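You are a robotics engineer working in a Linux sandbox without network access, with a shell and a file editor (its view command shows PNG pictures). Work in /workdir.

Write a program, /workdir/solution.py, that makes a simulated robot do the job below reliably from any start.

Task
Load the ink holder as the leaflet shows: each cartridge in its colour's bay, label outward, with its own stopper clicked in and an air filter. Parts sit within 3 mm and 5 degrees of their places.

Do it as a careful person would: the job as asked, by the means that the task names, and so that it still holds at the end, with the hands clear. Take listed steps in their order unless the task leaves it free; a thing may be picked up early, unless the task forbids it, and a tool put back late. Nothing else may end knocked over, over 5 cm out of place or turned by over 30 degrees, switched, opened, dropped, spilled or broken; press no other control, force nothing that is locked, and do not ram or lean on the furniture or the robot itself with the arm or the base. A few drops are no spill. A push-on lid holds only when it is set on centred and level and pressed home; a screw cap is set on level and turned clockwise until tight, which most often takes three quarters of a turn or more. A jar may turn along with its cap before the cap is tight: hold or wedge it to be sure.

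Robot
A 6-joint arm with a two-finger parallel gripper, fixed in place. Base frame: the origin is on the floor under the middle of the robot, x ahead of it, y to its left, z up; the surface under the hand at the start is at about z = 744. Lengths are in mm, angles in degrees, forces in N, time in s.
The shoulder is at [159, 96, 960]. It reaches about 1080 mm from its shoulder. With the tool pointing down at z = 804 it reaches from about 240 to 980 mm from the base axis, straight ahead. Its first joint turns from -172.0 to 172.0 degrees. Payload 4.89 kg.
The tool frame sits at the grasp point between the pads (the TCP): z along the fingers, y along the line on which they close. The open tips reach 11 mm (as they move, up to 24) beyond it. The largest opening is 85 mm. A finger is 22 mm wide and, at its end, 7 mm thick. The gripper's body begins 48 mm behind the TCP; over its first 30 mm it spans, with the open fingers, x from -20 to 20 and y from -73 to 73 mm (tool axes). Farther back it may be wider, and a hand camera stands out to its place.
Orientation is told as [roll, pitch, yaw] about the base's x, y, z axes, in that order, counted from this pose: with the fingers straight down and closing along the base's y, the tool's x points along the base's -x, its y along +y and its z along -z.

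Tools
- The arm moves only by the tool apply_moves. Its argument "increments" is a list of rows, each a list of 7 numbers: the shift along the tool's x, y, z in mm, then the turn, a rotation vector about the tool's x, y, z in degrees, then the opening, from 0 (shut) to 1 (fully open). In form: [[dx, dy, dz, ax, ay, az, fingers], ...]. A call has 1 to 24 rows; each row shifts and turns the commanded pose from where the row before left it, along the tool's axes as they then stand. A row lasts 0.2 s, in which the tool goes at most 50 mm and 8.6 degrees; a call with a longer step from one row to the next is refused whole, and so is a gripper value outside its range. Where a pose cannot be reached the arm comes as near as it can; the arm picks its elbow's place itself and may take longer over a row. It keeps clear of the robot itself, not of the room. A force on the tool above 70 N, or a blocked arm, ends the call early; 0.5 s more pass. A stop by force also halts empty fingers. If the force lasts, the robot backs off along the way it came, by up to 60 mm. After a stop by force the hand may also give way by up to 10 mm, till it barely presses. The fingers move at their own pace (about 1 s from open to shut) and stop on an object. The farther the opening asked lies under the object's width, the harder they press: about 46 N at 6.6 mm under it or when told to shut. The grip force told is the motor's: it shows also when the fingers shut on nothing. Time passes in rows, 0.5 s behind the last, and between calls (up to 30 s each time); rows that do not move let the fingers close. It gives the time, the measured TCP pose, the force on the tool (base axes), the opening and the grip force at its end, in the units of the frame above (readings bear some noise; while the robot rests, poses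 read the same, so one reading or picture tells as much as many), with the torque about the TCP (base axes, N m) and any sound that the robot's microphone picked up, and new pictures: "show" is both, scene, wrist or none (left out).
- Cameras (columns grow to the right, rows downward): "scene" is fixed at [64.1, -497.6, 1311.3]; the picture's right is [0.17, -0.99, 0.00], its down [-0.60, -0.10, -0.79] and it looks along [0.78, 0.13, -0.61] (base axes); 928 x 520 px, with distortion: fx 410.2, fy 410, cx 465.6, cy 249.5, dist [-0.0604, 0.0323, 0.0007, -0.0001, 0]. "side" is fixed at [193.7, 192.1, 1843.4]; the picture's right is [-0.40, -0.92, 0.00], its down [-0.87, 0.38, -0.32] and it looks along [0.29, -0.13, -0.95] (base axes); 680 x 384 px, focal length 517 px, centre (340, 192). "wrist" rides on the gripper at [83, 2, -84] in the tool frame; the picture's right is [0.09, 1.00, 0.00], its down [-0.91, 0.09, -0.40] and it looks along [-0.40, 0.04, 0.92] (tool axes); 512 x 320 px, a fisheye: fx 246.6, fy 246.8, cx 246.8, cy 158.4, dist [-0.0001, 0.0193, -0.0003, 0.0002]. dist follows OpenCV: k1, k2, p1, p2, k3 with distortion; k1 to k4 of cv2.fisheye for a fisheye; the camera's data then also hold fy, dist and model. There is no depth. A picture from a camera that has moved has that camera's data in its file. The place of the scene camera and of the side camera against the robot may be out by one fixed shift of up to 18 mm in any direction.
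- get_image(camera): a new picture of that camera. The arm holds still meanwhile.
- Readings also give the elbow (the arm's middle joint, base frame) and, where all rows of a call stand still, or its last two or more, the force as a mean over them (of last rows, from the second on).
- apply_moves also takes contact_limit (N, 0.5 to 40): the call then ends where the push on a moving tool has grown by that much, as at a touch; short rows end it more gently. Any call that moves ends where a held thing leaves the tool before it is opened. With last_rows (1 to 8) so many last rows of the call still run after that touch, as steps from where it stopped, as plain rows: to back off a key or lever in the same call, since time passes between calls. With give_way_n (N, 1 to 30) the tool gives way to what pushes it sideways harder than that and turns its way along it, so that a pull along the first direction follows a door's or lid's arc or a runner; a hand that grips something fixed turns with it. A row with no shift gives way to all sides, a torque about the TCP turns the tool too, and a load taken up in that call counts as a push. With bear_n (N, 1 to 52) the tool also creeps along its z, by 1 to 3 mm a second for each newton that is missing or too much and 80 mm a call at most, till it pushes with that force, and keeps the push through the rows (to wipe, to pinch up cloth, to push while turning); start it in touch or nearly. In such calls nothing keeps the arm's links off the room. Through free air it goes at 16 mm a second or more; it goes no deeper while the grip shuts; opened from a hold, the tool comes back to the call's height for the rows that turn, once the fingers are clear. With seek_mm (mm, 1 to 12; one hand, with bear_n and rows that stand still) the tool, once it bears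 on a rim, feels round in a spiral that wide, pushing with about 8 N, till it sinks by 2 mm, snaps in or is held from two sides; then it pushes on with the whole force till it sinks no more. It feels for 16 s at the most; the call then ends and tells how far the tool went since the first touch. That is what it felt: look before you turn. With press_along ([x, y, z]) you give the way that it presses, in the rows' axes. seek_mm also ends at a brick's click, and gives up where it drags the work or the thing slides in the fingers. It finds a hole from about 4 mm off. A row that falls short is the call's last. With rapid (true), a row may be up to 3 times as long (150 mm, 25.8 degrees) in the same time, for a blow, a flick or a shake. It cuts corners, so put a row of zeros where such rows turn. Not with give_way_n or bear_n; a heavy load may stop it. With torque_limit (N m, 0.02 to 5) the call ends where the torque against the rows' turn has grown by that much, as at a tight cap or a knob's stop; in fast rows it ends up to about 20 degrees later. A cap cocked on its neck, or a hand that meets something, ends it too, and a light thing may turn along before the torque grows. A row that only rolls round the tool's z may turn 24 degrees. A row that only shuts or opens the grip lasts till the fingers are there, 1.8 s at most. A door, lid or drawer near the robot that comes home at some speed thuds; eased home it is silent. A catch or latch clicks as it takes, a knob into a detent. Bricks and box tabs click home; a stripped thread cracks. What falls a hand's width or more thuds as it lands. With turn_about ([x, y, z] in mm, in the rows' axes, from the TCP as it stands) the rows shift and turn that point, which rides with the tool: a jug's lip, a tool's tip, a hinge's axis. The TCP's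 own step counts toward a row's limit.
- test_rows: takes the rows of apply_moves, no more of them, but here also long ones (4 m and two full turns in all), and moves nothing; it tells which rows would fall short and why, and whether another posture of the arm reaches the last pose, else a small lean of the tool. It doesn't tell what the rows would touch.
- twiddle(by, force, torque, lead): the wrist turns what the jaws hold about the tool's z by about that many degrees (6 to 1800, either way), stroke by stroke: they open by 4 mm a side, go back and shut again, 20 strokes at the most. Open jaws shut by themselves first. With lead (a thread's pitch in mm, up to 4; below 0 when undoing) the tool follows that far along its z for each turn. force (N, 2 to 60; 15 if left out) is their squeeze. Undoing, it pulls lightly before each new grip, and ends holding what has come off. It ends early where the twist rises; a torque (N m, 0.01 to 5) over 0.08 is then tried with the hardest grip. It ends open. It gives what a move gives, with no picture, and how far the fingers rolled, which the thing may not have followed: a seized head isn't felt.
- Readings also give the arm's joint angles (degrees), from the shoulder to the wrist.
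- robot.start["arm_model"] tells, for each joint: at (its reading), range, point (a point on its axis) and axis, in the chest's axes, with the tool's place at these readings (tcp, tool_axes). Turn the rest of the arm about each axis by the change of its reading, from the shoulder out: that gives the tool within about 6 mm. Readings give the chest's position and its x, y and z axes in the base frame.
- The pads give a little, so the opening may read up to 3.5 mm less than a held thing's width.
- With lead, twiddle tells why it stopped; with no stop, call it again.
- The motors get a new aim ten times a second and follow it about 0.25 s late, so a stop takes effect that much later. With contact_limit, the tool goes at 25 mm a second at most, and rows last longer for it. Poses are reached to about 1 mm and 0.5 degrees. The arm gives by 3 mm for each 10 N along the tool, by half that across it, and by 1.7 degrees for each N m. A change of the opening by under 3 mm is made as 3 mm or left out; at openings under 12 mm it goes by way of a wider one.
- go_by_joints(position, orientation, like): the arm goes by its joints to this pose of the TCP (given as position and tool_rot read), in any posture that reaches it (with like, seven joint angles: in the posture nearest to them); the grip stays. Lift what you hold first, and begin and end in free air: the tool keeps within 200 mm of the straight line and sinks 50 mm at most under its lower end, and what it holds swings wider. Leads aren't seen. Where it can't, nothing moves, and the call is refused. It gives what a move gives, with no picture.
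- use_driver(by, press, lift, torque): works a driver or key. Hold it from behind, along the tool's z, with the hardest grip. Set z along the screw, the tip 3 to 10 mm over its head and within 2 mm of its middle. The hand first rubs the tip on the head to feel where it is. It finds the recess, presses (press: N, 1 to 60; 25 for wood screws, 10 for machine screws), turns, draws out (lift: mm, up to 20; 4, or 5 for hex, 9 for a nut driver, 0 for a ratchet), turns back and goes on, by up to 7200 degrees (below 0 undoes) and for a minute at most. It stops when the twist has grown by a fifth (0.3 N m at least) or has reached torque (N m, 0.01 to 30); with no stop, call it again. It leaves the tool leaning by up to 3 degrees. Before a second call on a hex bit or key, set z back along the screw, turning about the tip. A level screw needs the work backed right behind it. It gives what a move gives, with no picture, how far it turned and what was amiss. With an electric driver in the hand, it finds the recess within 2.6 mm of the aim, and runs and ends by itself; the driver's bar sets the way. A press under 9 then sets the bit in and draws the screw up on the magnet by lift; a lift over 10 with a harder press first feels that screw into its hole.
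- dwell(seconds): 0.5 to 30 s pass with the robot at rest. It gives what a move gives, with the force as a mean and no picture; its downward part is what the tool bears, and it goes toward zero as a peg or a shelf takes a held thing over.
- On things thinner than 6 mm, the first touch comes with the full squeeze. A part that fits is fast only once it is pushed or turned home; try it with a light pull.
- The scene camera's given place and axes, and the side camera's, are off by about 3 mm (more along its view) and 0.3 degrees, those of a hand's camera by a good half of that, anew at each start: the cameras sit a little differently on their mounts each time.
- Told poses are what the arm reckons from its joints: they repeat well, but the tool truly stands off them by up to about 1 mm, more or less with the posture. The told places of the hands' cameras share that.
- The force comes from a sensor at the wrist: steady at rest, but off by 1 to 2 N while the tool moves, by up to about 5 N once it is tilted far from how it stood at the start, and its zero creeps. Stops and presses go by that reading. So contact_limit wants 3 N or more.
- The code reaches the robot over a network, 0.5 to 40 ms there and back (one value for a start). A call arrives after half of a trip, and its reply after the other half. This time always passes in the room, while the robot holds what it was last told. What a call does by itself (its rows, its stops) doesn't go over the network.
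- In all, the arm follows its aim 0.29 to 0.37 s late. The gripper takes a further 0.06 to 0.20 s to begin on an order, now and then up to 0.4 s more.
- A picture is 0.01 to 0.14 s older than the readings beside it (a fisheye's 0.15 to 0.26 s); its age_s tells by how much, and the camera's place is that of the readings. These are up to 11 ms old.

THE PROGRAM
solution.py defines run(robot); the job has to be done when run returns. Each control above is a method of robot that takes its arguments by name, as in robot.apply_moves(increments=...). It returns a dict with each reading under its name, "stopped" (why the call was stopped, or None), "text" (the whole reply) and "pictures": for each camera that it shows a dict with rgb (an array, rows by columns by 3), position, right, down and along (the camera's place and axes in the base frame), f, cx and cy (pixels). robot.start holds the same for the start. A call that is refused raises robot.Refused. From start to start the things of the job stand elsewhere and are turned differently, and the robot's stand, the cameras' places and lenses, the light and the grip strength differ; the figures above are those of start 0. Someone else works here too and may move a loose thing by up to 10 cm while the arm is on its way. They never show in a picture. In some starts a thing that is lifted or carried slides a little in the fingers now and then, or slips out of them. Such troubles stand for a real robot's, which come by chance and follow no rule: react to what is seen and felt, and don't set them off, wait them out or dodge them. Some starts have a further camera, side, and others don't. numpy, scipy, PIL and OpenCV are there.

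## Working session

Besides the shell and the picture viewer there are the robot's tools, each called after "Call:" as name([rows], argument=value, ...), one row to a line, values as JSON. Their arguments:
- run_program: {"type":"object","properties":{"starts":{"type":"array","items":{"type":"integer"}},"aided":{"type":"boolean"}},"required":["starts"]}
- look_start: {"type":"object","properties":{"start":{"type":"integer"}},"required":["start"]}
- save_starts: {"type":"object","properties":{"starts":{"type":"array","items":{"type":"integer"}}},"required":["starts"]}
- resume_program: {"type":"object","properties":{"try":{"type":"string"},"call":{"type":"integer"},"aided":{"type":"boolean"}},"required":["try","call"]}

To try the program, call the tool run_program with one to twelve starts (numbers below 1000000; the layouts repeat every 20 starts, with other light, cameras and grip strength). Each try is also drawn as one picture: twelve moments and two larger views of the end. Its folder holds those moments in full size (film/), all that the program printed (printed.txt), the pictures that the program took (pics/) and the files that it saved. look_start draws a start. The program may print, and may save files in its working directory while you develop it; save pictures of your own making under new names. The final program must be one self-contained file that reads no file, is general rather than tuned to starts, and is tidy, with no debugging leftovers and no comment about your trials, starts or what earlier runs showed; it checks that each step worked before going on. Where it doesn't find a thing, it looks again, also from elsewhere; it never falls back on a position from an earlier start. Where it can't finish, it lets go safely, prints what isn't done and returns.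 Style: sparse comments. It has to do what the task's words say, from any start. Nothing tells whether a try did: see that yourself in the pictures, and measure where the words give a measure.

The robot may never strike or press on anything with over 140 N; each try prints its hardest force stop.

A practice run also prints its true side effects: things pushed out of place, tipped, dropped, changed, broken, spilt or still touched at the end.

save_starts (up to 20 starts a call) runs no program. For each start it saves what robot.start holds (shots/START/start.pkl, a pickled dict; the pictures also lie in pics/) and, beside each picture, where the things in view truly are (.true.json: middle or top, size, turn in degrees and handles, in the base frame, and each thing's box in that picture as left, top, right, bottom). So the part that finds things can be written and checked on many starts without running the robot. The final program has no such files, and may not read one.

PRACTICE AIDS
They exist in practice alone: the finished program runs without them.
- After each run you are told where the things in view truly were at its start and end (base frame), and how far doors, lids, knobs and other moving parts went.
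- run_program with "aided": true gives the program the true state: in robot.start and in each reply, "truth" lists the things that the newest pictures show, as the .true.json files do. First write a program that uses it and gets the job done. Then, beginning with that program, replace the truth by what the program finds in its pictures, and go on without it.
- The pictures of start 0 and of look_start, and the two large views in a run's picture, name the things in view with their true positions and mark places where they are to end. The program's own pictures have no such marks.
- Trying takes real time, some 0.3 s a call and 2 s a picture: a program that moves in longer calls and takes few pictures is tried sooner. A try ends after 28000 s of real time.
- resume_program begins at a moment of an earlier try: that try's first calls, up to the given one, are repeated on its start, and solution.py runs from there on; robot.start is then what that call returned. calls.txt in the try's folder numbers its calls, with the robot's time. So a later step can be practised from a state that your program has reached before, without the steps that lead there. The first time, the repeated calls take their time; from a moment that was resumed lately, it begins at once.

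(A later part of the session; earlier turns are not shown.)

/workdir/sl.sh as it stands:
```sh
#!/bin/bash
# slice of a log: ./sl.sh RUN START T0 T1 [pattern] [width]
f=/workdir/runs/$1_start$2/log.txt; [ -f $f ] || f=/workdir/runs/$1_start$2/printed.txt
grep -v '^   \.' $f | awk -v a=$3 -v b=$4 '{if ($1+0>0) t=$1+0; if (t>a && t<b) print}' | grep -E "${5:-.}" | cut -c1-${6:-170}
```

```bash
cd /workdir && ./sl.sh 023 240 0 3000 . 160 | head -150
```

```text
  28 holder 0.79996586 0.86 [562.  -91.5 744.5]
 110 board [  36.3 -265.8   21.5] -3.56 0.95 leaflet [214. 230.   4.]
 110 fits f75 f72 s70 f67 f64 s64 f64 s63 s62 s60 s59 s40 s40 s37 s37 s36 s34 s34 s33 s33
 110 search [('c', 'magenta', 15, 450, 95, 0), ('c', 'grey', -17, 374, 95, 0), ('c', 'black', -166, 27, 95, 0), ('c', 'cyan', -23, 214, 95, 0), ('c', 'yellow', 
 146 inspect True stopper magenta [ 136.1 -131.7    7.5] tilt 90 head 14 [-3. 13. -8.] magenta [0.4 0.2 0. ] 91
 160 met 3.85 [ 133.7 -132.3   29.5] (array([ 1.4, -5.6,  0. ]), 13.897260078385257) [ 0.5 -0.1  0.6] stopped in row 6: the force on the tool changed by as much
 160 Setback: the fingers met something.
 175 inspect True filter None [165.4 -53.2   9.5] tilt 90 head -3  air [-0.3  0.7  0. ] 91
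 194 take filter None sq True lean 108 hold 4.4 [-2.   0.  18.8] -> [-1.6 -0.4 18.6] left -1.2 open 33.0 w 18.4 64.0
 197 STOP stopped in row 9: the held thing left the tool [158.  -52.1 128.4] [-0.1, -18.0, -6.4]
 197 Setback: it slipped out of the fingers.
 214 inspect True stopper grey [ 146.8 -162.9    7.5] tilt 90 head 161 [-1. -0. -1.]
 232 take stopper grey sq True lean -78 hold 4.4 [ 1.   0.  19.1] -> [ 0.9  0.1 19.1] left -1.0 open 23.0 w 14.8 60.5
 253 put down [-156.6  150.    27.2] left -0.3 14.8
 268 inspect True stopper black [-105.5  -16.8    7.5] tilt 90 head 104 [-6.  0. -1.] black [-0.4  0.6  0. ] 91
 284 take stopper black sq True lean -90 hold 4.5 [ 0.   0.  17.2] -> [-0.1 -0.7 17.2] left -0.6 open 23.0 w 14.8 60.7
 298 put down [-153.6  225.    25.5] left 0.1 14.8
 314 inspect True stopper yellow [-77.3  60.5   7.5] tilt 90 head -60 [-4.  1. 16.] yellow [ 0.2 -0.3  0. ] 91
 335 take stopper yellow sq False lean -90 hold 4.0 [ 5.5  3.  17. ] -> [ 5.7  3.  17. ] left -1.5 open 35.5 w 21.6 61.7
 349 put down [-149.1  -70.3   25.3] left -0.2 21.6
 376 bays [0.1 0.6 0.1 0.1 0.1 0.1]
 391   fish moments -57.37 24.35
 394 fish left 29.1 [ 0.3 -0.1 -0.1] 0.0
 426   fish moments 9.35 70.49
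 429 fish left 29.1 [ 0.4 -0.1 -0. ] 0.0
 444   rake 1 18 left 27.9 [-8.5  0.2 26.2] [0.7 0.2 2.1]
 471   fish moments 171.55 78.59
 476 fish left 17.8 [ 0.4  0.1 -0.3] 0.0
 494   rake -1 0 left 1.1 [9.  0.2 1.1] [-0.3  0.2 -0.3]
 523   fish moments 16.2 55.49
 528 fish left 8.9 [ 0.4  0.2 -0.6] 10.8
 542 put down [-145.9  275.    25.9] left 11.7 10.8
 555 inspect True filter None [-147.   274.5    9.5] tilt 90 head 89  air [-0.3 -0.2  0. ] 91
 575 fish left 0.2 [0.3 0.2 0.2] 0.0
 589 inspect True cartridge black [-166.    26.8   95. ] tilt 0 head -86  black [-0.   0.4  0. ] 0
 603 take cartridge black sq True lean 0 hold 3.7 [ 0.  -0.  -6.1] -> [ 0.4 -0.1 -6.1] left 0.1 open 42.0 w 28.1 62.4
 609   grip 0.65 [-0.4  0.   0.9] [-0.1 -0.9  0. ] 28.1 true [ 0.3  0.2 -0. ] 0
 613   feel 3 left 30.8 of 33.7 [ 1.  -0.2 30.8] [ 1.9  0.  -1.2] 28.1
 618   seat left -0.4 [-0.   0.3  4.9]
 627 inspect True cartridge black [  5.6 117.3 107. ] tilt 0 head -0  black [0.  0.8 0. ] 0
 627 DONE cartridge black
 635 inspect True cartridge cyan [-22.7 214.1  95. ] tilt 0 head 166  cyan [0.3 0.4 0. ] 0
 648 take cartridge cyan sq True lean 0 hold 3.7 [ 0.  -0.  -6.1] -> [ 0.3  0.1 -6.8] left -0.6 open 42.0 w 28.1 62.6
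 656   grip 0.92 [-0.5  0.   0.5] [ 0.   0.2 -0. ] 28.1 true [0.4 0.2 0.1] 0
 661   feel 3 left 27.8 of 33.7 [ 0.1 -0.1 27.8] [-0.   0.1 -0.7] 28.1
 665   seat left -0.3 [-2.2  0.1  5.4]
 680 inspect True cartridge cyan [  6.4  70.2 107. ] tilt 0 head 0  cyan [ 0.3 -0.1  0. ] 0
 680 DONE cartridge cyan
 689 inspect True cartridge magenta [ 15.1 449.9  95. ] tilt 0 head -107  magenta [-0.2  0.4  0. ] 0
 704 take cartridge magenta sq True lean 0 hold 3.7 [ 0.   0.  -6.1] -> [ 0.4  0.4 -5.8] left 0.4 open 42.0 w 28.1 62.4
 722   grip 0.93 [-0.1  0.1 -0.2] [-0.1  0.   0. ] 28.1 true [ 0.1  0.6 -0. ] 0
 727   feel 3 left 31.8 of 33.7 [ 0.4 -0.1 31.8] [-0.7 -0.  -0.9] 28.1
 736 STOP stopped in row 2: it sank and bears again, or is held from two sides [  4.   23.  101.6] [-0.6, 1.0, 176.4]
 736   seek [-1.7 -0.6  0.6] [-0.8  0.2  4.7]
 740   feel 6 left 25.0 of 33.7 [-1.1 -0.3 25. ] [ 0.4  0.3 -1. ] 28.1
 744   seat left -0.1 [0.2 0.1 5. ]
 759 inspect True cartridge magenta [  5.5  23.  107. ] tilt 0 head -0  magenta [ 0.2 -0.1  0. ] 0
 759 DONE cartridge magenta
 767 inspect True cartridge yellow [126.1 259.4  95. ] tilt 0 head -57  yellow [-0.1  0.5  0. ] 0
 781 take cartridge yellow sq True lean 0 hold 3.7 [-0.   0.  -6.1] -> [-0.  -0.4 -5.6] left 0.6 open 42.0 w 28.1 62.9
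 784 STOP stopped in row 12: the held thing left the tool [120.9 147.4 133.9] [0.2, -0.1, -45.2]
 784 Setback: it slipped out of the fingers.
 865 fallen? [120.9 147.4  50. ] 0.30 [187.6 125.1   9.6] [ 0.5  0.2 -0.8] [ 0. -0. -0.]
 865 fallen? [ 94. 216.  14.] 0.56 [ 44.5 267.7  27. ] [-0.7  0.7  0. ] [-0.3  0.1  1.7]
 865 fallen? [78. 14. 14.] 0.32 [ 82.  -28.   89.4] [-0.2 -0.7  0.7] [-0.   0.   0.1]
 865 fallen? [ 90. 224.  28.] 0.56 [ 44.1 268.6  27.1] [-0.7  0.7  0. ] [-0.3  0.1  1.8]
 865 fallen? [ 176. -168.   28.] 0.29 [ 150.6 -194.3  148.6] [-0.5 -0.2  0.8] [-0.  0. -0.]
 865 fits f74 f72 f71 s68 f65 s65 s63 s61 f59 s59 f58 s55 f53 s41 s39 f38 s38 s37 s36 s35
 865 search [('c', 'grey', -17, 374, 95, 0), ('c', 'orange', -82, 347, 95, 0), ('c', 'yellow', 44, 268, 27, 90), ('f', None, -122, -125, 19, 0), ('f', None, -18
 908   fallen 0.57 [ 0.1  0.4 -0. ] [-0.3  0.1  1.6]
 908 inspect True cartridge yellow [ 44.6 268.1  26.9] tilt 90 head 137  yellow [-0.6 -0.6  0.7] 90
 926 take cartridge yellow sq True lean 45 hold 3.1 [-35.3   0.  -21.6] -> [-36.    0.3 -21.4] left 0.7 open 42.0 w 32.9 61.4
 928 Setback: the fingers did not close on it as planned.
 945   fallen 0.58 [0.2 0.3 0.3] [-0.3  0.1  1.6]
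 945 inspect True cartridge yellow [ 44.7 268.3  27.2] tilt 90 head 136  yellow [-0.6 -0.7  0.4] 90
 964 take cartridge yellow sq True lean 45 hold 3.1 [-35.3   0.  -21.6] -> [-34.7   0.6 -22.1] left -0.7 open 42.0 w 33.1 61.7
 965 Setback: the fingers did not close on it as planned.
 982   fallen 0.58 [ 0.1  0.  -0.2] [-0.3  0.1  1.6]
 982 inspect True cartridge yellow [ 44.8 268.4  27. ] tilt 90 head 136  yellow [0.3 0.4 0.3] 90
1000 take cartridge yellow sq True lean 45 hold 3.1 [-35.5   0.  -21.3] -> [-37.    0.2 -21.2] left 1.1 open 42.0 w 32.4 58.5
1002 Setback: the fingers did not close on it as planned.
1019   fallen 0.58 [ 0.2 -0.1  0.7] [-0.3  0.1  1.6]
1019 inspect True cartridge yellow [ 44.9 268.3  27.7] tilt 89 head 136  yellow [0.2 0.6 0.4] 90
1039 take cartridge yellow sq True lean 44 hold 3.1 [-34.9   0.  -21.9] -> [-35.1   0.3 -21.3] left 0.6 open 42.0 w 32.4 61.5
1040 Setback: the fingers did not close on it as planned.
1124 fallen? [120.9 147.4  50. ] 0.28 [119.   87.1  96. ] [-0.3 -0.4  0.9] [-0.  0.  0.]
1124 fallen? [ 94. 216.  14.] 0.56 [ 45.7 269.1  28.2] [-0.7  0.7  0. ] [-0.3  0.1  1.9]
1124 fallen? [78. -8. 14.] 0.35 [119.6 -73.7  22.1] [ 0.3 -0.6 -0.7] [ 0.   0.1 -0. ]
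1124 fallen? [ 86. 228.  28.] 0.56 [ 45.6 268.8  27.7] [-0.7  0.7  0. ] [-0.3  0.1  1.9]
1124 fallen? [ 78. 236.  28.] 0.56 [ 45.2 268.7  27.8] [-0.7  0.7  0. ] [-0.3  0.1  1.9]
1124 fits f72 f71 s70 f69 f67 s66 f63 f62 s61 s60 s59 s57 f57 f56 s44 s42 s40 s39 s38 s38
1124 search [('c', 'grey', -17, 374, 95, 0), ('c', 'orange', -82, 347, 95, 0), ('c', 'yellow', 46, 269, 28, 89), ('f', None, -122, -125, 18, 0), ('f', None, -18
1166   fallen 0.58 [-0.4 -0.6 -0.9] [-0.3  0.1  1.6]
1166 inspect True cartridge yellow [ 45.3 268.5  27.3] tilt 90 head 136  yellow [0.1 0.6 0.3] 90
1186 take cartridge yellow sq True lean 45 hold 3.1 [-35.3   0.  -21.5] -> [-36.1   0.2 -21.1] left 0.8 open 42.0 w 32.4 62.0
1187 Setback: the fingers did not close on it as planned.
1204   fallen 0.58 [0.2 0.3 0.5] [-0.3  0.1  1.6]
1204 inspect True cartridge yellow [ 45.5 268.8  27.8] tilt 90 head 135  yellow [0.1 0.4 0.1] 90
1223 take cartridge yellow sq True lean 45 hold 3.1 [-35.1   0.  -21.7] -> [-35.9   0.2 -21.5] left 0.5 open 42.0 w 32.4 59.4
1224 Setback: the fingers did not close on it as planned.
1241   fallen 0.58 [0. 0. 0.] [-0.3  0.1  1.6]
1241 inspect True cartridge yellow [ 45.5 268.8  27.8] tilt 90 head 135  yellow [0.1 0.4 0.1] 90
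1260 take cartridge yellow sq True lean 45 hold 3.1 [-35.1   0.  -21.7] -> [-35.3   0.  -21.1] left 0.7 open 42.0 w 32.4 61.7
1262 Setback: the fingers did not close on it as planned.
1280   fallen 0.59 [0. 0. 0.] [-0.3  0.1  1.6]
1280 inspect True cartridge yellow [ 45.5 268.8  27.8] tilt 90 head 135  yellow [ 0.1 -0.6  0.1] 90
1299 take cartridge yellow sq True lean 45 hold 3.1 [-35.1   0.  -21.7] -> [-36.    0.  -21.5] left 0.8 open 42.0 w 32.4 59.4
1300 Setback: the fingers did not close on it as planned.
1384 fallen? [120.9 147.4  50. ] 0.34 [188.9 185.7  21.3] [ 0.5  0.4 -0.7] [-0.1  0.1  0.1]
1384 fallen? [ 94. 220.  14.] 0.55 [ 45.6 269.   28. ] [-0.7  0.7  0. ] [-0.4  0.1  2.3]
1384 fallen? [78.  0. 14.] 0.33 [97.4 38.6 26. ] [ 0.2  0.7 -0.6] [-0. -0. -0.]
1384 fallen? [ 90. 220.  28.] 0.55 [ 46.2 269.   27.2] [-0.7  0.7  0. ] [-0.4  0.1  2.3]
1384 fallen? [ 78. 236.  28.] 0.57 [ 45.8 268.8  27.5] [-0.7  0.7  0. ] [-0.4  0.1  2.3]
1384 fits f75 f73 s69 f69 s66 f65 f62 s61 s60 s59 s57 f54 f54 s43 s41 s40 s40 f39 s38 s38
1384 search [('c', 'grey', -17, 374, 95, 0), ('c', 'orange', -82, 347, 95, 0), ('c', 'yellow', 46, 269, 28, 89), ('f', None, -180, -249, 18, 0), ('f', None, -20
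1428   fallen 0.58 [-0.  -0.  -0.9] [-0.3  0.1  1.6]
1428 inspect True cartridge yellow [ 45.8 268.8  26.7] tilt 90 head 135  yellow [-0.2 -0.4  1. ] 90
1448 take cartridge yellow sq True lean 45 hold 3.1 [-35.2   0.  -21.6] -> [-35.7  -0.7 -21.3] left 0.6 open 42.0 w 33.1 61.6
1449 Setback: the fingers did not close on it as planned.
1466   fallen 0.59 [-0.4  0.   1. ] [-0.3  0.1  1.6]
1466 inspect True cartridge yellow [ 45.4 268.8  27.7] tilt 90 head 135  yellow [ 0.4 -0.3  0.2] 90
1484 take cartridge yellow sq True lean 45 hold 3.1 [-35.1   0.  -21.8] -> [-35.    0.4 -20.9] left 0.7 open 42.0 w 31.9 59.0
1485 Setback: the fingers did not close on it as planned.
1503   fallen 0.59 [ 0.6  0.5 -0.5] [-0.3  0.1  1.6]
1503 inspect True cartridge yellow [ 46.  269.3  27.2] tilt 90 head 135  yellow [ 0.  -0.6  0.5] 90
1522 take cartridge yellow sq True lean 45 hold 3.1 [-35.2   0.  -21.6] -> [-35.9   0.4 -21.2] left 0.8 open 42.0 w 32.4 61.2
1524 Setback: the fingers did not close on it as planned.
1540   fallen 0.59 [0.4 0.1 0.2] [-0.3  0.1  1.6]
1540 inspect True cartridge yellow [ 46.4 269.4  27.4] tilt 90 head 134  yellow [-0.2 -0.5  0.4] 90
1560 take cartridge yellow sq True lean 45 hold 3.1 [-35.2  -0.  -21.6] -> [-35.7   0.5 -21. ] left 0.7 open 42.0 w 32.4 61.8
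1561 Setback: the fingers did not close on it as planned.
1645 fallen? [120.9 147.4  50. ] 0.27 [136.3  76.6  27.1] [ 0.1 -0.9 -0.4] [-0.  0.  0.]
1645 fallen? [ 94. 220.  14.] 0.56 [ 47.9 270.2  28.2] [-0.7  0.7  0. ] [-0.3  0.1  1.8]
1645 fallen? [78. -2. 14.] 0.30 [104.9 -35.3  24.3] [ 0.2 -0.8 -0.5] [-0.  0. -0.]
1645 fallen? [ 90. 224.  28.] 0.56 [ 47.7 270.5  28.2] [-0.7  0.7  0. ] [-0.3  0.1  1.8]
1645 fallen? [ 80. 236.  28.] 0.56 [ 47.6 270.1  28.2] [-0.7  0.7  0. ] [-0.3  0.1  1.8]
1645 fits f76 f72 s70 f68 f66 s65 s61 s60 s60 f58 f57 f56 s56 s43 s38 s37 s36 s35 s35 s35
1645 search [('c', 'grey', -17, 374, 95, 0), ('c', 'orange', -81, 347, 95, 0), ('c', 'yellow', 48, 270, 28, 89), ('f', None, -122, -125, 19, 0), ('f', None, -17
1688   fallen 0.58 [-0.8 -0.2 -0.7] [-0.3  0.1  1.6]
1688 inspect True cartridge yellow [ 46.8 269.9  27.5] tilt 90 head 134  yellow [0.5 0.1 0.2] 90
1706 take cartridge yellow sq True lean 45 hold 3.1 [-35.2   0.  -21.6] -> [-35.8   0.  -21.5] left 0.5 open 42.0 w 32.4 61.8
1708 Setback: the fingers did not close on it as planned.
1725   fallen 0.59 [ 0.4  0.1 -0.3] [-0.3  0.1  1.6]
1725 inspect True cartridge yellow [ 47.2 270.   27.3] tilt 90 head 134  yellow [0.2 0.2 0.3] 90
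1743 take cartridge yellow sq True lean 45 hold 3.1 [-35.3   0.  -21.5] -> [-35.4  -0.4 -20.8] left 0.5 open 42.0 w 32.4 60.1
1745 Setback: the fingers did not close on it as planned.
1762   fallen 0.59 [0.6 0.3 0.2] [-0.3  0.1  1.6]
1762 inspect True cartridge yellow [ 47.8 270.3  27.4] tilt 90 head 133  yellow [-0.1  0.2  0.4] 90
1781 take cartridge yellow sq True lean 45 hold 3.1 [-35.2   0.  -21.7] -> [-35.2   0.2 -21.3] left 0.4 open 42.0 w 32.9 58.9
1783 Setback: the fingers did not close on it as planned.
```

```bash
cd /workdir && cat dev.py && ls runs/023_start240 runs/023_start240/film && cat src/g_room.py
```

```text
import glob,pickle,time,sys
for f in sorted(glob.glob('/workdir/src/[a-w]_*.py')): exec(compile(open(f).read(),f,'exec'))
def loadD(path):
    out=[]
    for d in pickle.load(open(path,'rb')):
        v=View(d['pic'],Pose(*d['tool']),Pose(*d['mount']),d['w']); v.tag=d['tag']; v.truth=d['truth']; v.mount=Pose(*d['mount']); out.append(v)
    return out
def mont(ims,cols,out='v/a.png',sc=1,labels=None):
    ims=[np.ascontiguousarray(np.clip(i,0,255).astype(np.uint8)) for i in ims]
    ims=[i if i.ndim==3 else np.dstack([i]*3) for i in ims]
    if sc!=1: ims=[cv2.resize(i,None,fx=sc,fy=sc,interpolation=cv2.INTER_CUBIC if sc>1 else cv2.INTER_AREA) for i in ims]
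    for k,i in enumerate(ims): cv2.putText(i,str(labels[k] if labels else k),(3,12),0,.45,(0,255,0),1)
    H=max(i.shape[0] for i in ims);W=max(i.shape[1] for i in ims)
    ims=[np.pad(i,((0,H-i.shape[0]),(0,W-i.shape[1]),(0,0))) for i in ims]
    while len(ims)%cols: ims.append(ims[0]*0)
    cv2.imwrite(out,np.vstack([np.hstack(ims[i:i+cols]) for i in range(0,len(ims),cols)])[:,:,::-1])
np.set_printoptions(precision=2,suppress=True,linewidth=200)
def loadS(s):
    c=pickle.load(open('/workdir/data/cal.pkl','rb'))[s]; H=Pose(*c[:2]); M=Pose(*c[2:]); V=[]
    for d in pickle.load(open(f'/workdir/data/D{s}.pkl','rb')):
        v=View(d['pic'],H.inverse()@Pose(*d['tool']),M,d['w']); v.tag=d['tag']; v.truth=d['truth']; V.append(v)
    T=[dict(t,centre=H.local(t['centre']),yaw=t['yaw']-heading(H.R[:,0])) for t in V[0].truth]
    return V,T,H
def draw(v,pts,sc=2,col=(0,255,0),im=None):
    if im is None: im=cv2.resize(v.rgb,None,fx=sc,fy=sc,interpolation=cv2.INTER_CUBIC).clip(0,255).astype(np.uint8)
    for p in v.project(np.reshape(pts,(-1,3))):
        if np.abs(p).max()<2000: cv2.circle(im,tuple(int(round(c*16)) for c in (p+.5)*sc-.5),12,col,-1,cv2.LINE_AA,4)
    return im
def boxpts(lo,hi,sp=8):
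    o=[]
    for k in range(3):
        ax=[[lo[i],hi[i]] for i in range(3)]; ax[k]=np.linspace(lo[k],hi[k],int((hi[k]-lo[k])/sp)+2); o.append(lattice(*ax))
    return np.concatenate(o)
def crop(v,p,r=24,sc=4,pts=None,gain=1):
    c=np.round(v.project(p)).astype(int)
    M=np.array([[sc,0,(r-c[0]+.5)*sc-.5],[0,sc,(r-c[1]+.5)*sc-.5]],float)
    im=(cv2.warpAffine(v.rgb,M,(2*r*sc,2*r*sc),flags=cv2.INTER_CUBIC)*gain).clip(0,255).astype(np.uint8)
    if pts is not None:
        for q in v.project(np.reshape(pts,(-1,3))):
            q=M@np.r_[q,1]; cv2.circle(im,(int(q[0]*16),int(q[1]*16)),10,(0,255,0),-1,cv2.LINE_AA,4)
    return im
def tri(obs):
    A=np.zeros((3,3));b=np.zeros(3)
    for v,px in obs:
        r=v.ray(px); P=np.eye(3)-np.outer(r,r); A+=P; b+=P@v.pose.p
    return np.linalg.solve(A,b)
def showfit(P,kind,m,a,gain=1,r=56,sc=1.25):
    im=cv2.resize((P.rgb*gain).clip(0,255).astype(np.uint8),None,fx=sc,fy=sc,interpolation=cv2.INTER_CUBIC)
    c,p,n=P.contour(SHAPES[kind],m[None],a[None])
    for q in (P.pixels(c+p)[0]+.5)*sc-.5: cv2.circle(im,(int(q[0]*16),int(q[1]*16)),8,(0,255,0),-1,cv2.LINE_AA,4)
    k=int((P.HALF-r)*sc); return im[k:-k,k:-k]
def groups(s):
    V=loadD(f'/workdir/data/C{s}.pkl'); G={}
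    for v in V:
        if v.tag[0]=='part': G.setdefault(v.tag[1],[]).append(v)
    return V,list(G.values())
CS=[100,111,115,101,102,103,105,106,108,110,112,113,117,120,135]
def loadV(run,t0=0,t1=1e9):
    import os
    d=f'/workdir/runs/{run}'; out=[]
    files=sorted(glob.glob(d+'/pics/*_wrist.png'),key=lambda f:int(os.path.basename(f).split('_')[0]))
    L=pickle.load(open(d+'/V.pkl','rb')); files=files[len(files)-len(L):] if len(files)>=len(L) else None
    for k,e in enumerate(L):
        if not t0<=e['clock']<=t1: continue
        f=files[k] if files else d+'/pics/%03d_wrist.png'%e['call']
        if not os.path.exists(f): continue
        v=View(dict(e['pic'],rgb=cv2.imread(f)[:,:,::-1]),Pose(*e['tool']),Pose(*e['mount']),e['w']); v.clock=e['clock']; v.call=e['call']; v.truth=e['truth']; v.mount=Pose(*e['mount']); v.base=Pose(*e['base']); v.file=f; out.append(v)
    return out
runs/023_start240:
V.pkl
calls.txt
film
film.png
log.txt
pics
printed.txt
solution.py

runs/023_start240/film:
00_0s.png
01_55s.png
02_136s.png
03_197s.png
04_319s.png
05_494s.png
06_756s.png
07_999s.png
08_1233s.png
09_1442s.png
10_1776s.png
11_2090s.png


def spot_outline(views, edges, z, low, high, yaws, boxes=()):
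    """The place, with its middle between two corners, where a level outline best meets the pictures' edges."""
    size = int(length(edges[:, 0]).max() / 2) + 2
    xs, ys = (np.arange(low[k] - 2 * size, high[k] + 2 * size, 2.0) for k in (0, 1))
    layers, known = [], []
    for view in views:
        image, shown = plan_view(view, tones(view.rgb), Pose(z * UP), xs, ys)
        layers.append(np.minimum(length(np.concatenate(np.gradient(image, axis=(0, 1)), -1)), 0.06))
        known.append(shown & overlooked(view, xs, ys, z, boxes))
    strength = np.float32(consensus(layers, known, 0.4))
    matches = []
    for yaw in yaws:
        pattern = np.zeros((2 * size + 1,) * 2, np.float32)
        i, j = (np.round(edges[:, 0] @ turn("z", yaw).T / 2).astype(int) + size).T[:2]
        pattern[i, j] = 1
        pattern = cv2.GaussianBlur(pattern, (0, 0), 1) - cv2.GaussianBlur(pattern, (0, 0), 4) / 2
        score = cv2.matchTemplate(strength, pattern, cv2.TM_CCORR)
        i, j = np.unravel_index(score.argmax(), score.shape)
        matches.append((score[i, j], Pose([xs[i + size], ys[j + size], z], turn("z", yaw))))
    return max(matches, key=first)[1]


BOARD = np.array([194.0, 144.0, 21.5])
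WALL_Y = 590.0


class Box:
    def __init__(self, low, high, frame=Pose()):
        self.frame = frame @ Pose(np.add(low, high) / 2)
        self.half = np.abs(np.subtract(high, low)) / 2
        self.top = self.frame.p[2] + np.abs(self.frame.R[2]) @ self.half

    def distance(self, points):
        beyond = np.abs(self.frame.local(points)) - self.half
        return length(np.maximum(beyond, 0)) + np.minimum(beyond.max(-1), 0)

    def entry(self, starts, ends):
        """The share of each line that lies before the box; 1 where it misses."""
        start = self.frame.local(starts)
        way = self.frame.local(ends) - start + 1e-9
        middle, half = -start / way, self.half / np.abs(way)
        enters, leaves = np.maximum((middle - half).max(-1), 0), np.minimum((middle + half).min(-1), 1)
        return np.where(enters < leaves, enters, 1.0)

    def surface(self, spacing):
        points = lattice(*(np.linspace(-h, h, int(2 * h / spacing) + 2) for h in self.half))
        return self.frame(points[np.any(np.abs(points) > self.half - 1e-6, 1)])


def fixtures():
    """The holder, the printer that it is piped to and the wall at the bench's end."""
    x, y, z = HOLDER / [2, 2, 1]
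    sides = np.r_[y, (BAY_Y[:, None] + [BAY[1] / 2, -BAY[1] / 2]).ravel(), -y].reshape(-1, 2)
    return [Box([-x, a, 0], [x, b, z]) for a, b in sides] + [
        Box([-x, -y, 0], [BAY_X - BAY[0] / 2, y, z]), Box([BAY_X + BAY[0] / 2, -y, 0], [x, y, z]),
        Box([-x, -y, 0], [x, y, BAY_FLOOR]), Box([-7, -y - 24, 0], [19, y + 24, 5]),
        Box([194, -425, 0], [450, -45, 147]), Box([180, -352, 0], [194, -119, 30]),
        Box([-900, WALL_Y - 10, 0], [900, 900, 900])]


def find_furnishings(views):
    """Boxes round the wooden board and the leaning leaflet."""
    edges = outline(rectangle([0, 0, 0], BOARD), 4)
    board = spot_outline(views, edges, BOARD[2], (-150, -450), (120, -180), np.arange(-90, 90, 2))
    near = sorted(views, key=lambda view: length(view.pose.p - board.p))[:5]
    board, share = fit_edges(near, board, edges, 0, (4, 2, 2), LEVEL)
    foot = outline([[0, -200, 0], [0, 200, 0]], 4, closed=False)
    leaflet = spot_outline(views, foot, 4, (100, 120), (300, 350), np.arange(-25, 25))
    log('board', board.p, heading(board.R[:, 0]), share, 'leaflet', leaflet.p) #DBG
    found = [Box([0, -220, 0], [20, 220, 310], leaflet @ Pose(R=turn("y", 22)))]
    return found + [Box(-BOARD / [2, 2, 1], BOARD * [0.5, 0.5, 0], board)] * int(share > 0.4)


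def hand_points(opening, camera):
    parts = [Box(low, high).surface(4 if k % 6 < 2 else 10) for k, (low, high) in enumerate(finger_boxes(opening))]
    parts += [Box(low, high).surface(14) for low, high in (
        ([-20, -45, -100], [20, 45, -48]), ([-36, -36, -290], [36, 36, -90]),
        ([-55, -20, -118], [-32, 20, -78]), (camera + [-22, -20, -35], camera + [28, 20, 8]))]
    return np.concatenate(parts)


def clearance(points, boxes, enough=15.0):
    middle = points.mean(0)
    radius = length(points - middle).max()
    return min([box.distance(points).min() for box in boxes if box.distance(middle) < radius + enough] + [enough])


def floor_under(points, boxes):
    return points[..., 2] * (1 - np.min([box.entry(points, points * [1, 1, 0]) for box in boxes], 0))


class Room:
    """Knows what stands where, and finds poses and ways for the arm that keep clear of it."""
    XS, YS = np.arange(-600, 500, 5.0), np.arange(-900, 900, 5.0)
    BALL = unit([v for v in lattice(*[[-1, 0, 1]] * 3) if v.any()])

    def __init__(self, arm):
        self.arm, self.fixed, self.things = arm, fixtures(), []

    def boxes(self, without=None):
        return self.fixed + [box for thing in self.things if thing is not without for box in thing.boxes()]

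    @functools.lru_cache(maxsize=None)
    def hand(self, opening):
        return hand_points(opening, self.arm.mount.p)

    def links(self, tool):
        """Points round the wrist and the forearm's end, or None where the arm cannot take the pose."""
        joints = self.arm.kinematics.solve(tool)
        if joints is None:
            return None
        _, _, elbow, forearm, wrist, _ = self.arm.kinematics.forward(joints)[1]
        middles = np.array([0.3 * elbow + 0.7 * forearm, forearm, wrist, tool([0, 0, -242])])
        return (middles[:, None] + 60 * self.BALL).reshape(-1, 3)

    def reaches(self, tool, boxes):
        """Whether the arm can take this pose and rise from it."""
        links = self.links(tool)
        return (links is not None and links[:, 2].min() > 30 and clearance(links, boxes) > 5
                and self.arm.kinematics.solve(tool.at_height(max(tool.p[2] + 30, 130))) is not None)

    def within_reach(self, tool):
        inward = unit((self.arm.kinematics.points[0] - tool.p) * [1, 1, 0])
        nearer = (tool.shifted(by * inward) for by in range(0, 400, 10))
        return next((pose for pose in nearer if self.arm.kinematics.solve(pose) is not None), None)

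    def ceiling(self, boxes):
        """For each place, the height from which on it is safe to pass."""
        heights = np.full((len(self.XS), len(self.YS)), 32.0)
        for box in (box for box in boxes if box.top < 500):
            reach = np.abs(box.frame.R) @ box.half
            i, j = (np.flatnonzero(abs(axis - box.frame.p[k]) <= reach[k]) for k, axis in enumerate((self.XS, self.YS)))
            tops = floor_under(lattice(self.XS[i], self.YS[j], [500]), [box]).reshape(len(i), len(j))
            heights[np.ix_(i, j)] = np.maximum(heights[np.ix_(i, j)], tops)
        return np.where(self.YS < WALL_Y - 5, ndimage.maximum_filter(heights, 7) + 12, 500)

    def route(self, start, end, body, boxes, low):
        """Poses that take a body of tool points from over the start to over the end, if need be round tall things."""
        ceiling = self.ceiling(boxes)

        def shortfall(points):
            i, j = (np.clip((points[..., k] - axis[0]) / 5 + 0.5, 0, len(axis) - 1).astype(int) for k, axis in enumerate((self.XS, self.YS)))
            return (ceiling[i, j] - points[..., 2]).max(-1)

        turns = np.array([pose.R for pose in [start, *self.arm.between(start, end, 15, by_joints=True)]])
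        bodies = body[np.unique(np.round(body / [8, 8, 2]), axis=0, return_index=True)[1]] @ turns.swapaxes(1, 2)
        detours = np.r_[np.zeros((1, 2)), circle(0, 90, 8)[:, 0, :2]]
        options = []
        for out, back in itertools.product(detours, detours):
            corners = np.array([start.p[:2], start.p[:2] + out, end.p[:2] + back, end.p[:2]])
            run = np.r_[0, np.cumsum(length(np.diff(corners, axis=0)) + 1e-6)]
            shares = np.linspace(0, 1, max(len(turns), int(run[-1] / 15) + 2))
            places = np.stack([*(np.interp(shares * run[-1], run, column) for column in corners.T), 0 * shares], 1)
            stage = np.round(shares * (len(turns) - 1)).astype(int)
            heights = np.maximum(shortfall(bodies[stage] + places[:, None]), 0 if low else np.interp(shares, [0, 1], [start.p[2], end.p[2]]))
            cost = heights.max() + run[-1] * (0.15 + 0.01 * low * (heights.mean() - heights.min()))
            options.append((cost, [Pose(*pose) for pose in zip(places, turns[stage])], heights))
            if not low and heights.max() < 450:
                break
        _, poses, heights = min(options, key=lambda option: option[0])
        for k, pose in enumerate(poses):
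            links = self.links(pose.at_height(heights[k])) if pose.R[2, 2] > -0.9 else None
            heights[k] += 0 if links is None else np.clip(shortfall(links), 0, 150)
        heights[0], heights[-1] = max(heights[0], start.p[2]), max(heights[-1], end.p[2])
        apart = np.abs(np.arange(len(poses))[:, None] - np.arange(len(poses)))
        heights = (heights - 18 * np.maximum(apart - 1, 0)).max(1)
        return [pose.at_height(z) for pose, z in zip(poses, heights)]

    def vantage(self, place, without, earlier, slants=(30, 18, 6)):
        """A pose from which the camera sees a place from near by, and otherwise than in the earlier views."""
        boxes = self.boxes()
        near = [box for box in self.boxes(without) if box.distance(place) < 150]
        ring = np.array([point for point in circle(place, 8, 8)[:, 0] if clearance(point[None], near) > 0] + [place])
        options = []
        for side, slant, farther in lattice(np.arange(-150, 181, 30), slants, [0, 40, 90, 150]):
            way = turn("yz", [-slant, side]) @ UP
            eye = place + way * (165 + farther)
            alike = sum(max(0, 42 - angle_between(way, view.pose.p - place)) ** 2 / 8 for view in earlier)
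            options.append((farther - slant + 0.1 * abs(side) + alike + 300 * hidden(eye, ring, near).mean(), eye))
        for _, eye in sorted(options, key=lambda option: option[0]):
            for yaw, lean in lattice([0, 45, -45, 90, -90, 135, -135], [0, -20, 20]):
                R = tool_axes(yaw, lean)
                tool = Pose(eye - R @ self.arm.mount.p, R)
                x, y, _ = unit((tool @ self.arm.mount).local(place))
                if abs(x) < 0.52 and -0.33 < y < 0.08:
                    hand = tool(self.hand(FULL_OPENING))
                    if hand[:, 2].min() > 44 and clearance(hand, boxes) > 12 and self.reaches(tool, boxes):
                        return tool
        return None
```

```bash
cd /workdir && cat src/a_geom.py src/b_arm.py; grep -h "take cartridge" runs/02[1-3]*/log.txt runs/021*/printed.txt 2>/dev/null | grep -v "lean 0 " | grep -v "lean 45 hold 3.1 \[-35" | cut -c1-150 | head -40
```

```text
"""Loads the ink holder as the leaflet shows: cartridges, then air filters, then stoppers."""
import functools
import itertools

import cv2
import numpy as np
from scipy import ndimage
from scipy.optimize import linear_sum_assignment
from scipy.spatial.transform import Rotation

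UP = np.array([0.0, 0.0, 1.0])
DOWNWARD = np.diag([-1.0, 1.0, -1.0])

# In the leaflet's order, which is also that of the bays from left to right; see tones() for the figures.
TONES = {"black": (-0.62, 0.0, -0.03), "cyan": (-0.3, -0.6, -0.33), "magenta": (-0.3, 1.0, -0.5),
         "yellow": (-0.3, 0.14, 1.1), "orange": (-0.33, 0.68, 0.8), "grey": (-0.21, 0.0, -0.05)}
COLOURS = list(TONES)

# Holder frame: origin on the table under its middle, x to its back, y to the left.
HOLDER = np.array([91.0, 290.0, 45.7])
BAY = np.array([57.3, 29.2])
BAY_X = 6.0
BAY_Y = 47.0 * (2.5 - np.arange(6))
BAY_FLOOR = 12.0
TAB = np.array([19.0, 28.4])
TAB_X = -36.2
BENCH = (-262, -620), (300, 590)

# Cartridge frame: origin in the middle of its top, label towards -x.
CARTRIDGE = np.array([56.0, 28.0, 95.0])
CAP = 14.0
SEATED_Z = BAY_FLOOR + CARTRIDGE[2]
PORT_X = {"stopper": -14.5, "filter": 14.5}
PORT_RADIUS = {"stopper": 4.35, "filter": 3.6}


class Setback(Exception):
    """A step did not work out."""


def turn(axis, degrees):
    return Rotation.from_euler(axis, degrees, degrees=True).as_matrix()


def from_rotvec(degrees):
    return cv2.Rodrigues(np.radians(np.asarray(degrees, float)))[0]


def to_rotvec(matrix):
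    return Rotation.from_matrix(matrix).as_rotvec(degrees=True)


def unit(v):
    v = np.asarray(v, float)
    return v / (np.linalg.norm(v, axis=-1, keepdims=True) + 1e-12)


def length(v):
    return np.linalg.norm(v, axis=-1)


def heading(v):
    return float(np.degrees(np.arctan2(v[1], v[0])))


def wrap(degrees):
    return (degrees + 180.0) % 360.0 - 180.0


def angle_between(a, b):
    return float(np.degrees(np.arccos(np.clip(unit(a) @ unit(b), -1, 1))))


def lattice(*axes):
    return np.stack(np.meshgrid(*axes, indexing="ij"), -1).reshape(-1, len(axes)).astype(float)


def first(items):
    return items[0]


class Pose:
    def __init__(self, p=(0, 0, 0), R=np.eye(3)):
        self.p, self.R = np.array(p, float), np.array(R, float)

    def __call__(self, points):
        return np.asarray(points, float) @ self.R.T + self.p

    def __matmul__(self, other):
        return Pose(self(other.p), self.R @ other.R)

    def local(self, points):
        return (np.asarray(points, float) - self.p) @ self.R

    def inverse(self):
        return Pose(-self.p @ self.R, self.R.T)

    def shifted(self, by):
        return Pose(self.p + by, self.R)

    def at_height(self, z):
        return Pose([self.p[0], self.p[1], z], self.R)


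class View:
    """A picture of the hand's fisheye camera, with the camera's pose."""

    def __init__(self, picture, tool, mount, opening):
        self.rgb = picture["rgb"].astype(np.float32)
        self.tool, self.opening = tool, opening
        self.pose = tool @ mount
        self.focal = np.array([picture["f"], picture["fy"]])
        self.centre = np.array([picture["cx"], picture["cy"]]) - 0.5
        self.dist = picture["dist"]
        self.covered = np.zeros(self.rgb.shape[:2], np.uint8)
        for low, high in finger_boxes(opening):
            self.cover(tool(lattice(*np.linspace(low, high, 3).T)))

    def stretch(self, angle):
        k, square = self.dist, angle * angle
        return 1 + square * (k[0] + square * (k[1] + square * (k[2] + square * k[3])))

    def project(self, points):
        q = self.pose.local(points)
        across = np.hypot(q[..., 0], q[..., 1]) + 1e-9
        angle = np.arctan2(across, q[..., 2])
        return q[..., :2] * (angle * self.stretch(angle) / across)[..., None] * self.focal + self.centre

    def ray(self, pixels):
        m = (np.asarray(pixels, float) - self.centre) / self.focal
        angle = bent = length(m) + 1e-9
        for _ in range(6):
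            angle = bent / self.stretch(angle)
        q = np.concatenate([m * (np.sin(angle) / bent)[..., None], np.cos(angle)[..., None]], -1)
        return q @ self.pose.R.T

    def on_plane(self, pixels, z):
        ray = self.ray(pixels)
        return self.pose.p + ray * ((z - self.pose.p[2]) / np.minimum(ray[..., 2], -0.02))[..., None]

    def inside(self, pixels, margin=3):
        size = np.array(self.rgb.shape[1::-1])
        framed = np.all((pixels > margin) & (pixels < size - 1 - margin), -1)
        return framed & (length((pixels - self.centre) / self.focal) < 1.0)

    def cover(self, points):
        hull = cv2.convexHull(np.round(self.project(points)).astype(np.int32))
        cv2.fillConvexPoly(self.covered, hull, 1)
        cv2.polylines(self.covered, [hull], True, 1, 4)

    def shows(self, pixels):
        return self.inside(pixels) & (sample(self.covered, pixels) == 0)


def sample(image, pixels):
    flat = np.asarray(pixels, np.float32).reshape(-1, 2)
    count = len(flat)
    flat = np.pad(flat, ((0, -count % 512), (0, 0))).reshape(-1, 512, 2)
    out = cv2.remap(image, flat, None, cv2.INTER_LINEAR, borderMode=cv2.BORDER_REPLICATE)
    return out.reshape(-1, *image.shape[2:])[:count].reshape(np.shape(pixels)[:-1] + image.shape[2:])


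FULL_OPENING = 85.0


def tip_reach(opening):
    """How far the fingertips stand beyond the TCP at this opening."""
    return float(np.sqrt(57.5 ** 2 - (opening / 2 - 5.5) ** 2) - 33.0)


def tool_axes(yaw, lean=0.0):
    """Fingers down and the camera behind them, as seen along yaw; lean swings the tips ahead."""
    return turn("z", yaw) @ turn("y", -lean) @ DOWNWARD


def swing_and_yaw(R):
    across = np.cross(-UP, R[:, 2])
    swing = unit(across) * angle_between(-UP, R[:, 2])
    return swing, heading(-from_rotvec(-swing) @ R[:, 0])


def finger_boxes(opening):
    """Corners (low, high) of boxes round the fingers' parts, in the tool frame."""
    tip, half = tip_reach(opening), opening / 2
    one = np.array([
        [[-11, half, tip - 37.5], [11, half + 7, tip]],
        [[-8, half + 7, tip - 38], [8, half + 14.2, tip - 5.6]],
        [[-15, half, tip - 60], [15, half + 14, tip - 35]],
        [[-14, half + 14, tip - 60], [14, min(half + 42, 74), tip - 40]],
        [[-20, min(half, 8), -92], [20, min(half + 20, 50), tip - 54]],
        [[-14, 30, -92], [14, 74, -45]],
    ])
    return np.concatenate([one, np.sort(one * [1, -1, 1], axis=1)])


class Kinematics:
    def __init__(self, start, base):
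        model = start["arm_model"]
        chest = base @ Pose(start["chest position"], np.array(start["chest axes"]).T)
        self.used = [i for i, axis in enumerate(model["axis"]) if length(axis) > 0.5]
        self.at = np.array(model["at"])[self.used]
        self.limits = np.array(model["range"])[self.used]
        self.points = chest(np.array(model["point"])[self.used])
        self.axes = unit(np.array(model["axis"])[self.used]) @ chest.R.T
        self.tool = chest @ Pose(model["tcp"], np.array(model["tool_axes"]).T)

    def forward(self, joints):
        frame, points, axes = Pose(), [], []
        for point, axis, change in zip(self.points, self.axes, joints - self.at):
            points.append(frame(point))
            axes.append(frame.R @ axis)
            R = from_rotvec(axis * change)
            frame = frame @ Pose(point - R @ point, R)
        return frame @ self.tool, np.array(points), np.array(axes)

    def bearing(self, point):
        """The first joint's angle with the tool pointing down at this point."""
        def aim(p):
            offset = (p - self.points[0])[:2]
            return heading(offset) - np.degrees(np.arcsin(min(1.0, 127.0 / length(offset))))
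        return self.at[0] + aim(point) - aim(self.tool.p)

    def solve(self, pose, margin=3.0):
        """Joint angles for a pose in the starting posture, or None if it is out of reach."""
        bearing = self.bearing(pose([0, 0, -240]))
        joints = np.array([bearing, 20, 100, 120, 90, wrap(bearing - swing_and_yaw(pose.R)[1])])
        for _ in range(25):
            tool, points, axes = self.forward(joints)
            error = np.r_[(pose.p - tool.p) / 300, np.radians(to_rotvec(pose.R @ tool.R.T))]
            if length(error) < 1e-3:
                joints[-1] = wrap(joints[-1])
                free = np.all((joints > self.limits[:, 0] + margin) & (joints < self.limits[:, 1] - margin))
                return joints if free and joints[2] > 14 else None
            J = np.vstack([np.cross(axes, tool.p - points).T / 300, axes.T])
            step = np.degrees(np.linalg.solve(J.T @ J + 1e-4 * np.eye(6), J.T @ error))
            joints = joints + step * min(1.0, 25 / np.abs(step).max())
        return None


class Arm:
    """Moves in absolute poses and keeps track of the pose that the robot was last told."""

    def __init__(self, robot):
        self.robot = robot
        self.base, self.heard = Pose(), []
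        self.kinematics = Kinematics(robot.start, self.base)
        self.note(robot.start)
        self.aim, self.trust = self.tool, 1
        self.asked = FULL_OPENING
        picture = robot.start["pictures"]["wrist"]
        axes = np.array([picture["right"], picture["down"], picture["along"]]).T
        self.mount = self.tool.inverse() @ Pose(picture["position"], Rotation.from_matrix(axes).as_matrix())

    def work_in(self, frame):
        """From now on poses are given in this frame."""
        self.base, self.aim = frame.inverse() @ self.base, frame.inverse() @ self.aim
        self.kinematics = Kinematics(self.robot.start, self.base)
        self.note(self.reply)

    def note(self, reply):
        self.reply = reply
        self.heard += [line for line in reply["text"].splitlines() if line.startswith("heard")]
        dbg_note(self, reply) #DBG
        self.tool = self.base @ Pose(reply["position"], turn("xyz", reply["tool_rot"]) @ DOWNWARD)
        self.joints = np.array(reply["joint angles"])[self.kinematics.used]
        self.width = reply["gripper_width"]
        self.force = self.base.R @ reply.get("mean force", reply["contact_force"])
        self.moment = self.base.R @ reply["moment"]

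    def send(self, poses, **options):
        """Runs through the poses, one a row where a row can go that far. False if it was stopped on the way."""
        poses = list(poses)
        while poses:
            rows, aim = [], self.aim
            while poses and len(rows) < 24:
                step = aim.inverse() @ poses[0]
                parts = int(max(length(step.p) / 49.5, length(to_rotvec(step.R)) / 8.5)) + 1
                shift, spin = step.p / parts, to_rotvec(step.R) / parts
                rows.append([float(v) for v in (*shift, *spin, self.asked / FULL_OPENING)])
                aim = poses.pop(0) if parts == 1 else aim @ Pose(shift, from_rotvec(spin))
            self.note(self.robot.apply_moves(increments=rows, **options))
            self.aim = aim
            astray = length(self.tool.p - self.aim.p) > 3 or length(to_rotvec(self.tool.R @ self.aim.R.T)) > 1.5
            self.trust = 1 if self.reply["stopped"] or astray or "bear_n" in options else min(self.trust + 1, 6)
            give = self.tool.R @ (self.force @ self.tool.R * [0.15, 0.15, 0.3])
            measured = self.tool.p - (give if length(self.force) > 6 else 0)
            self.aim = Pose(self.aim.p + (measured - self.aim.p) / self.trust,
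                            from_rotvec(to_rotvec(self.tool.R @ self.aim.R.T) / self.trust) @ self.aim.R)
            if self.reply["stopped"]:
                return False
        return True

    def between(self, a, b, step, by_joints=False):
        """Poses along a straight line; by_joints makes a wide turn go the way round that the joints allow."""
        spin = to_rotvec(b.R @ a.R.T)
        u, v = (self.kinematics.solve(pose, -5) if by_joints else None for pose in (a, b))
        direct = u is None or v is None or (length(spin) < 15 and abs(v[-1] - u[-1]) < 180)
        count = int(max(length(b.p - a.p) / step, length(spin) / 8)) + 1
        while True:
            poses = [Pose(a.p + t * (b.p - a.p),
                          from_rotvec(t * spin) @ a.R if direct else self.kinematics.forward(u + t * (v - u))[0].R)
                     for t in np.linspace(0, 1, count + 1)]
            if all(length(to_rotvec(p.R.T @ q.R)) < 8.2 for p, q in zip(poses, poses[1:])):
                return poses[1:]
            count += 1

    def move(self, *targets, step=40.0, **options):
        poses = [pose for a, b in zip((self.aim, *targets), targets) for pose in self.between(a, b, step)]
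        return self.send(poses + poses[-1:], **options)

    def downward(self):
        return [float(v) for v in -self.aim.R[2]]

    def rest(self):
        """Holds still for a moment and gives the force."""
        self.send([self.aim] * 2)
        return self.force

    def jaws(self, opening):
        self.asked = float(np.clip(opening, 0, FULL_OPENING))
        self.send([self.aim] * 3)
        return self.width

    def look(self):
        self.send([self.aim] * 2, show="wrist")
        dbg_view(self) #DBG
        return View(self.reply["pictures"]["wrist"], self.tool, self.mount, self.width)
 465 take cartridge black sq True lean 45 hold 2.7 [-14.1   0.   -0.3] -> [-13.9   0.   -0.6] left -0.3 open 70.0 w 56.0 39.1
 626 take cartridge black sq True lean 44 hold 2.8 [-14.    0.   -1.8] -> [-14.1  -0.1  -1.4] left 0.4 open 70.0 w 56.0 38.6
 779 take cartridge black sq True lean 45 hold 2.8 [-14.1   0.   -1.3] -> [-14.3   0.2  -1.2] left 0.3 open 70.0 w 56.0 38.4
1005 take cartridge yellow sq True lean 104 hold 2.8 [-19.4   0.   14.8] -> [-19.5  -0.1  14.1] left -0.6 open 70.0 w 56.1 92.2
1056 take cartridge yellow sq True lean 45 hold 2.8 [-14.2   0.   -1.8] -> [-14.1   0.1  -1.3] left 0.3 open 70.0 w 56.1 92.4
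 550 take cartridge cyan sq True lean 103 hold 2.8 [-19.5  -0.   14.5] -> [-19.3   1.3  15.1] left 0.6 open 70.0 w 55.9 68.2
 598 take cartridge cyan sq True lean 45 hold 2.7 [-14.   -0.   -1.1] -> [-14.2  -0.1  -0.7] left 0.5 open 70.0 w 55.9 67.6
 792 take cartridge cyan sq True lean 13 hold 2.8 [-4.5  0.  -9.6] -> [ -4.6   0.3 -10. ] left -0.4 open 70.0 w 56.4 67.5
 984 take cartridge cyan sq True lean -89 hold 3.1 [20.   0.  13.6] -> [19.4  0.5 14.7] left 1.1 open 42.0 w 28.1 67.3
 677 take cartridge yellow sq True lean 93 hold 3.1 [-20.   -0.   14.8] -> [-19.7  -0.2  14.7] left -0.2 open 42.0 w 27.9 55.7
 828 take cartridge yellow sq True lean 90 hold 3.1 [-20.    0.   13.7] -> [-20.   -0.2  13.9] left 0.1 open 42.0 w 27.9 55.3
 976 take cartridge yellow sq True lean 45 hold 2.8 [-14.2   0.   -2. ] -> [-14.3   0.1  -1.3] left 0.6 open 70.0 w 56.8 55.3
 604 take cartridge black sq True lean 109 hold 2.8 [-33.1   0.   21.4] -> [-32.7  -0.4  22. ] left 0.6 open 70.0 w 56.1 47.1
 760 take cartridge black sq True lean 113 hold 2.8 [-18.5   0.   17.6] -> [-18.2   0.   17.7] left 0.2 open 70.0 w 56.1 47.3
 948 take cartridge black sq True lean -89 hold 2.8 [20.   0.   9.7] -> [19.6 -0.1  9.7] left -0.0 open 60.0 w 56.4 46.8
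 990 take cartridge black sq True lean -90 hold 2.8 [20.   0.   9.9] -> [19.9 -0.4  9.4] left -0.5 open 70.0 w 56.1 46.9
 654 take cartridge black sq True lean 44 hold 2.8 [-24.5   0.  -12.2] -> [-25.3   0.2 -11.7] left 0.8 open 70.0 w 56.0 31.6
 842 take cartridge black sq True lean 44 hold 2.8 [-14.   -0.   -1.9] -> [-15.   -0.3  -1.7] left 0.8 open 70.0 w 56.0 31.9
 773 take cartridge cyan sq True lean 87 hold 2.8 [-20.   0.   9.] -> [-20.2  -0.2   8.7] left -0.3 open 70.0 w 56.0 74.1
 821 take cartridge cyan sq True lean 89 hold 2.8 [-20.   -0.    9.6] -> [-20.    0.2   9.9] left 0.3 open 70.0 w 56.4 74.2
 862 take cartridge cyan sq True lean 90 hold 2.8 [-20.    0.    9.9] -> [-20.3  -0.3   9.8] left -0.1 open 70.0 w 56.0 74.9
1011 take cartridge cyan sq True lean 89 hold 2.8 [-20.    0.    9.7] -> [-19.3  -0.4   9.6] left -0.1 open 70.0 w 56.0 75.0
 508 take cartridge cyan sq True lean 90 hold 2.8 [-20.   -0.    9.9] -> [-19.7  -0.3   9.8] left -0.1 open 70.0 w 56.1 74.5
 745 take cartridge cyan sq True lean -104 hold 2.8 [19.4  0.  14.6] -> [19.9  0.2 14.8] left 0.0 open 70.0 w 56.1 73.8
 898 take cartridge cyan sq True lean 45 hold 2.8 [-14.   0.  -2.] -> [-14.1  -0.1  -1.9] left 0.0 open 70.0 w 56.1 74.1
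 481 take cartridge black sq True lean 107 hold 2.8 [-33.5   0.   19.9] -> [-33.2   0.8  20.5] left 0.7 open 70.0 w 55.9 44.5
 673 take cartridge black sq True lean 44 hold 2.8 [-13.9   0.   -3.1] -> [-14.   -0.   -3.1] left 0.1 open 70.0 w 55.9 45.5
 877 take cartridge black sq True lean -88 hold 2.8 [20.   0.   9.3] -> [20.4 -0.1  8.6] left -0.8 open 70.0 w 56.2 45.9
 928 take cartridge black sq True lean 45 hold 2.8 [-35.1   0.  -22.7] -> [-35.2  -0.4 -23.6] left -0.7 open 70.0 w 55.9 44.5
 626 take cartridge cyan sq True lean 90 hold 2.8 [-70.    0.    9.8] -> [-69.8   0.3   9.9] left 0.1 open 70.0 w 56.4 66.3
 781 take cartridge cyan sq True lean -89 hold 2.8 [20.  -0.   9.7] -> [20.1  0.  10. ] left 0.3 open 70.0 w 56.0 67.4
 828 take cartridge cyan sq True lean 44 hold 2.8 [-14.    0.   -2.6] -> [-14.3   0.9  -3. ] left -0.1 open 70.0 w 56.0 66.8
1039 take cartridge yellow sq True lean 44 hold 3.1 [-34.9   0.  -21.9] -> [-35.1   0.3 -21.3] left 0.6 open 42.0 w 32.4 61.5
 708 take cartridge grey sq True lean -15 hold 3.7 [ 0.   0.  -6.1] -> [-0.1  0.4 -5.6] left 0.6 open 42.0 w 28.1 62.1
 688 take cartridge cyan sq True lean 15 hold 3.7 [-0.  -0.  -6.1] -> [-0.   0.2 -6.1] left 0.0 open 42.0 w 28.0 41.4
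 400 take cartridge black sq True lean 15 hold 3.4 [ -0.    0.  -10.1] -> [ 0.4  0.2 -9.7] left 0.5 open 70.0 w 55.9 86.2
 591 take cartridge magenta sq True lean 43 hold 2.8 [-24.   -0.  -14.3] -> [-24.1  -0.2 -14.2] left 0.1 open 70.0 w 55.9 19.9
 339 take cartridge cyan sq True lean -15 hold 3.7 [ 0.   0.  -6.1] -> [ 0.   0.  -6.9] left -0.7 open 42.0 w 28.1 28.9
 324 take cartridge cyan sq True lean 15 hold 3.7 [ 0.   0.  -6.1] -> [-0.3  0.1 -6.1] left -0.0 open 42.0 w 28.1 81.5
 246 take cartridge black sq True lean -15 hold 3.7 [ 0.   0.  -6.1] -> [-0.8 -0.  -6. ] left 0.3 open 42.0 w 28.1 72.4
```

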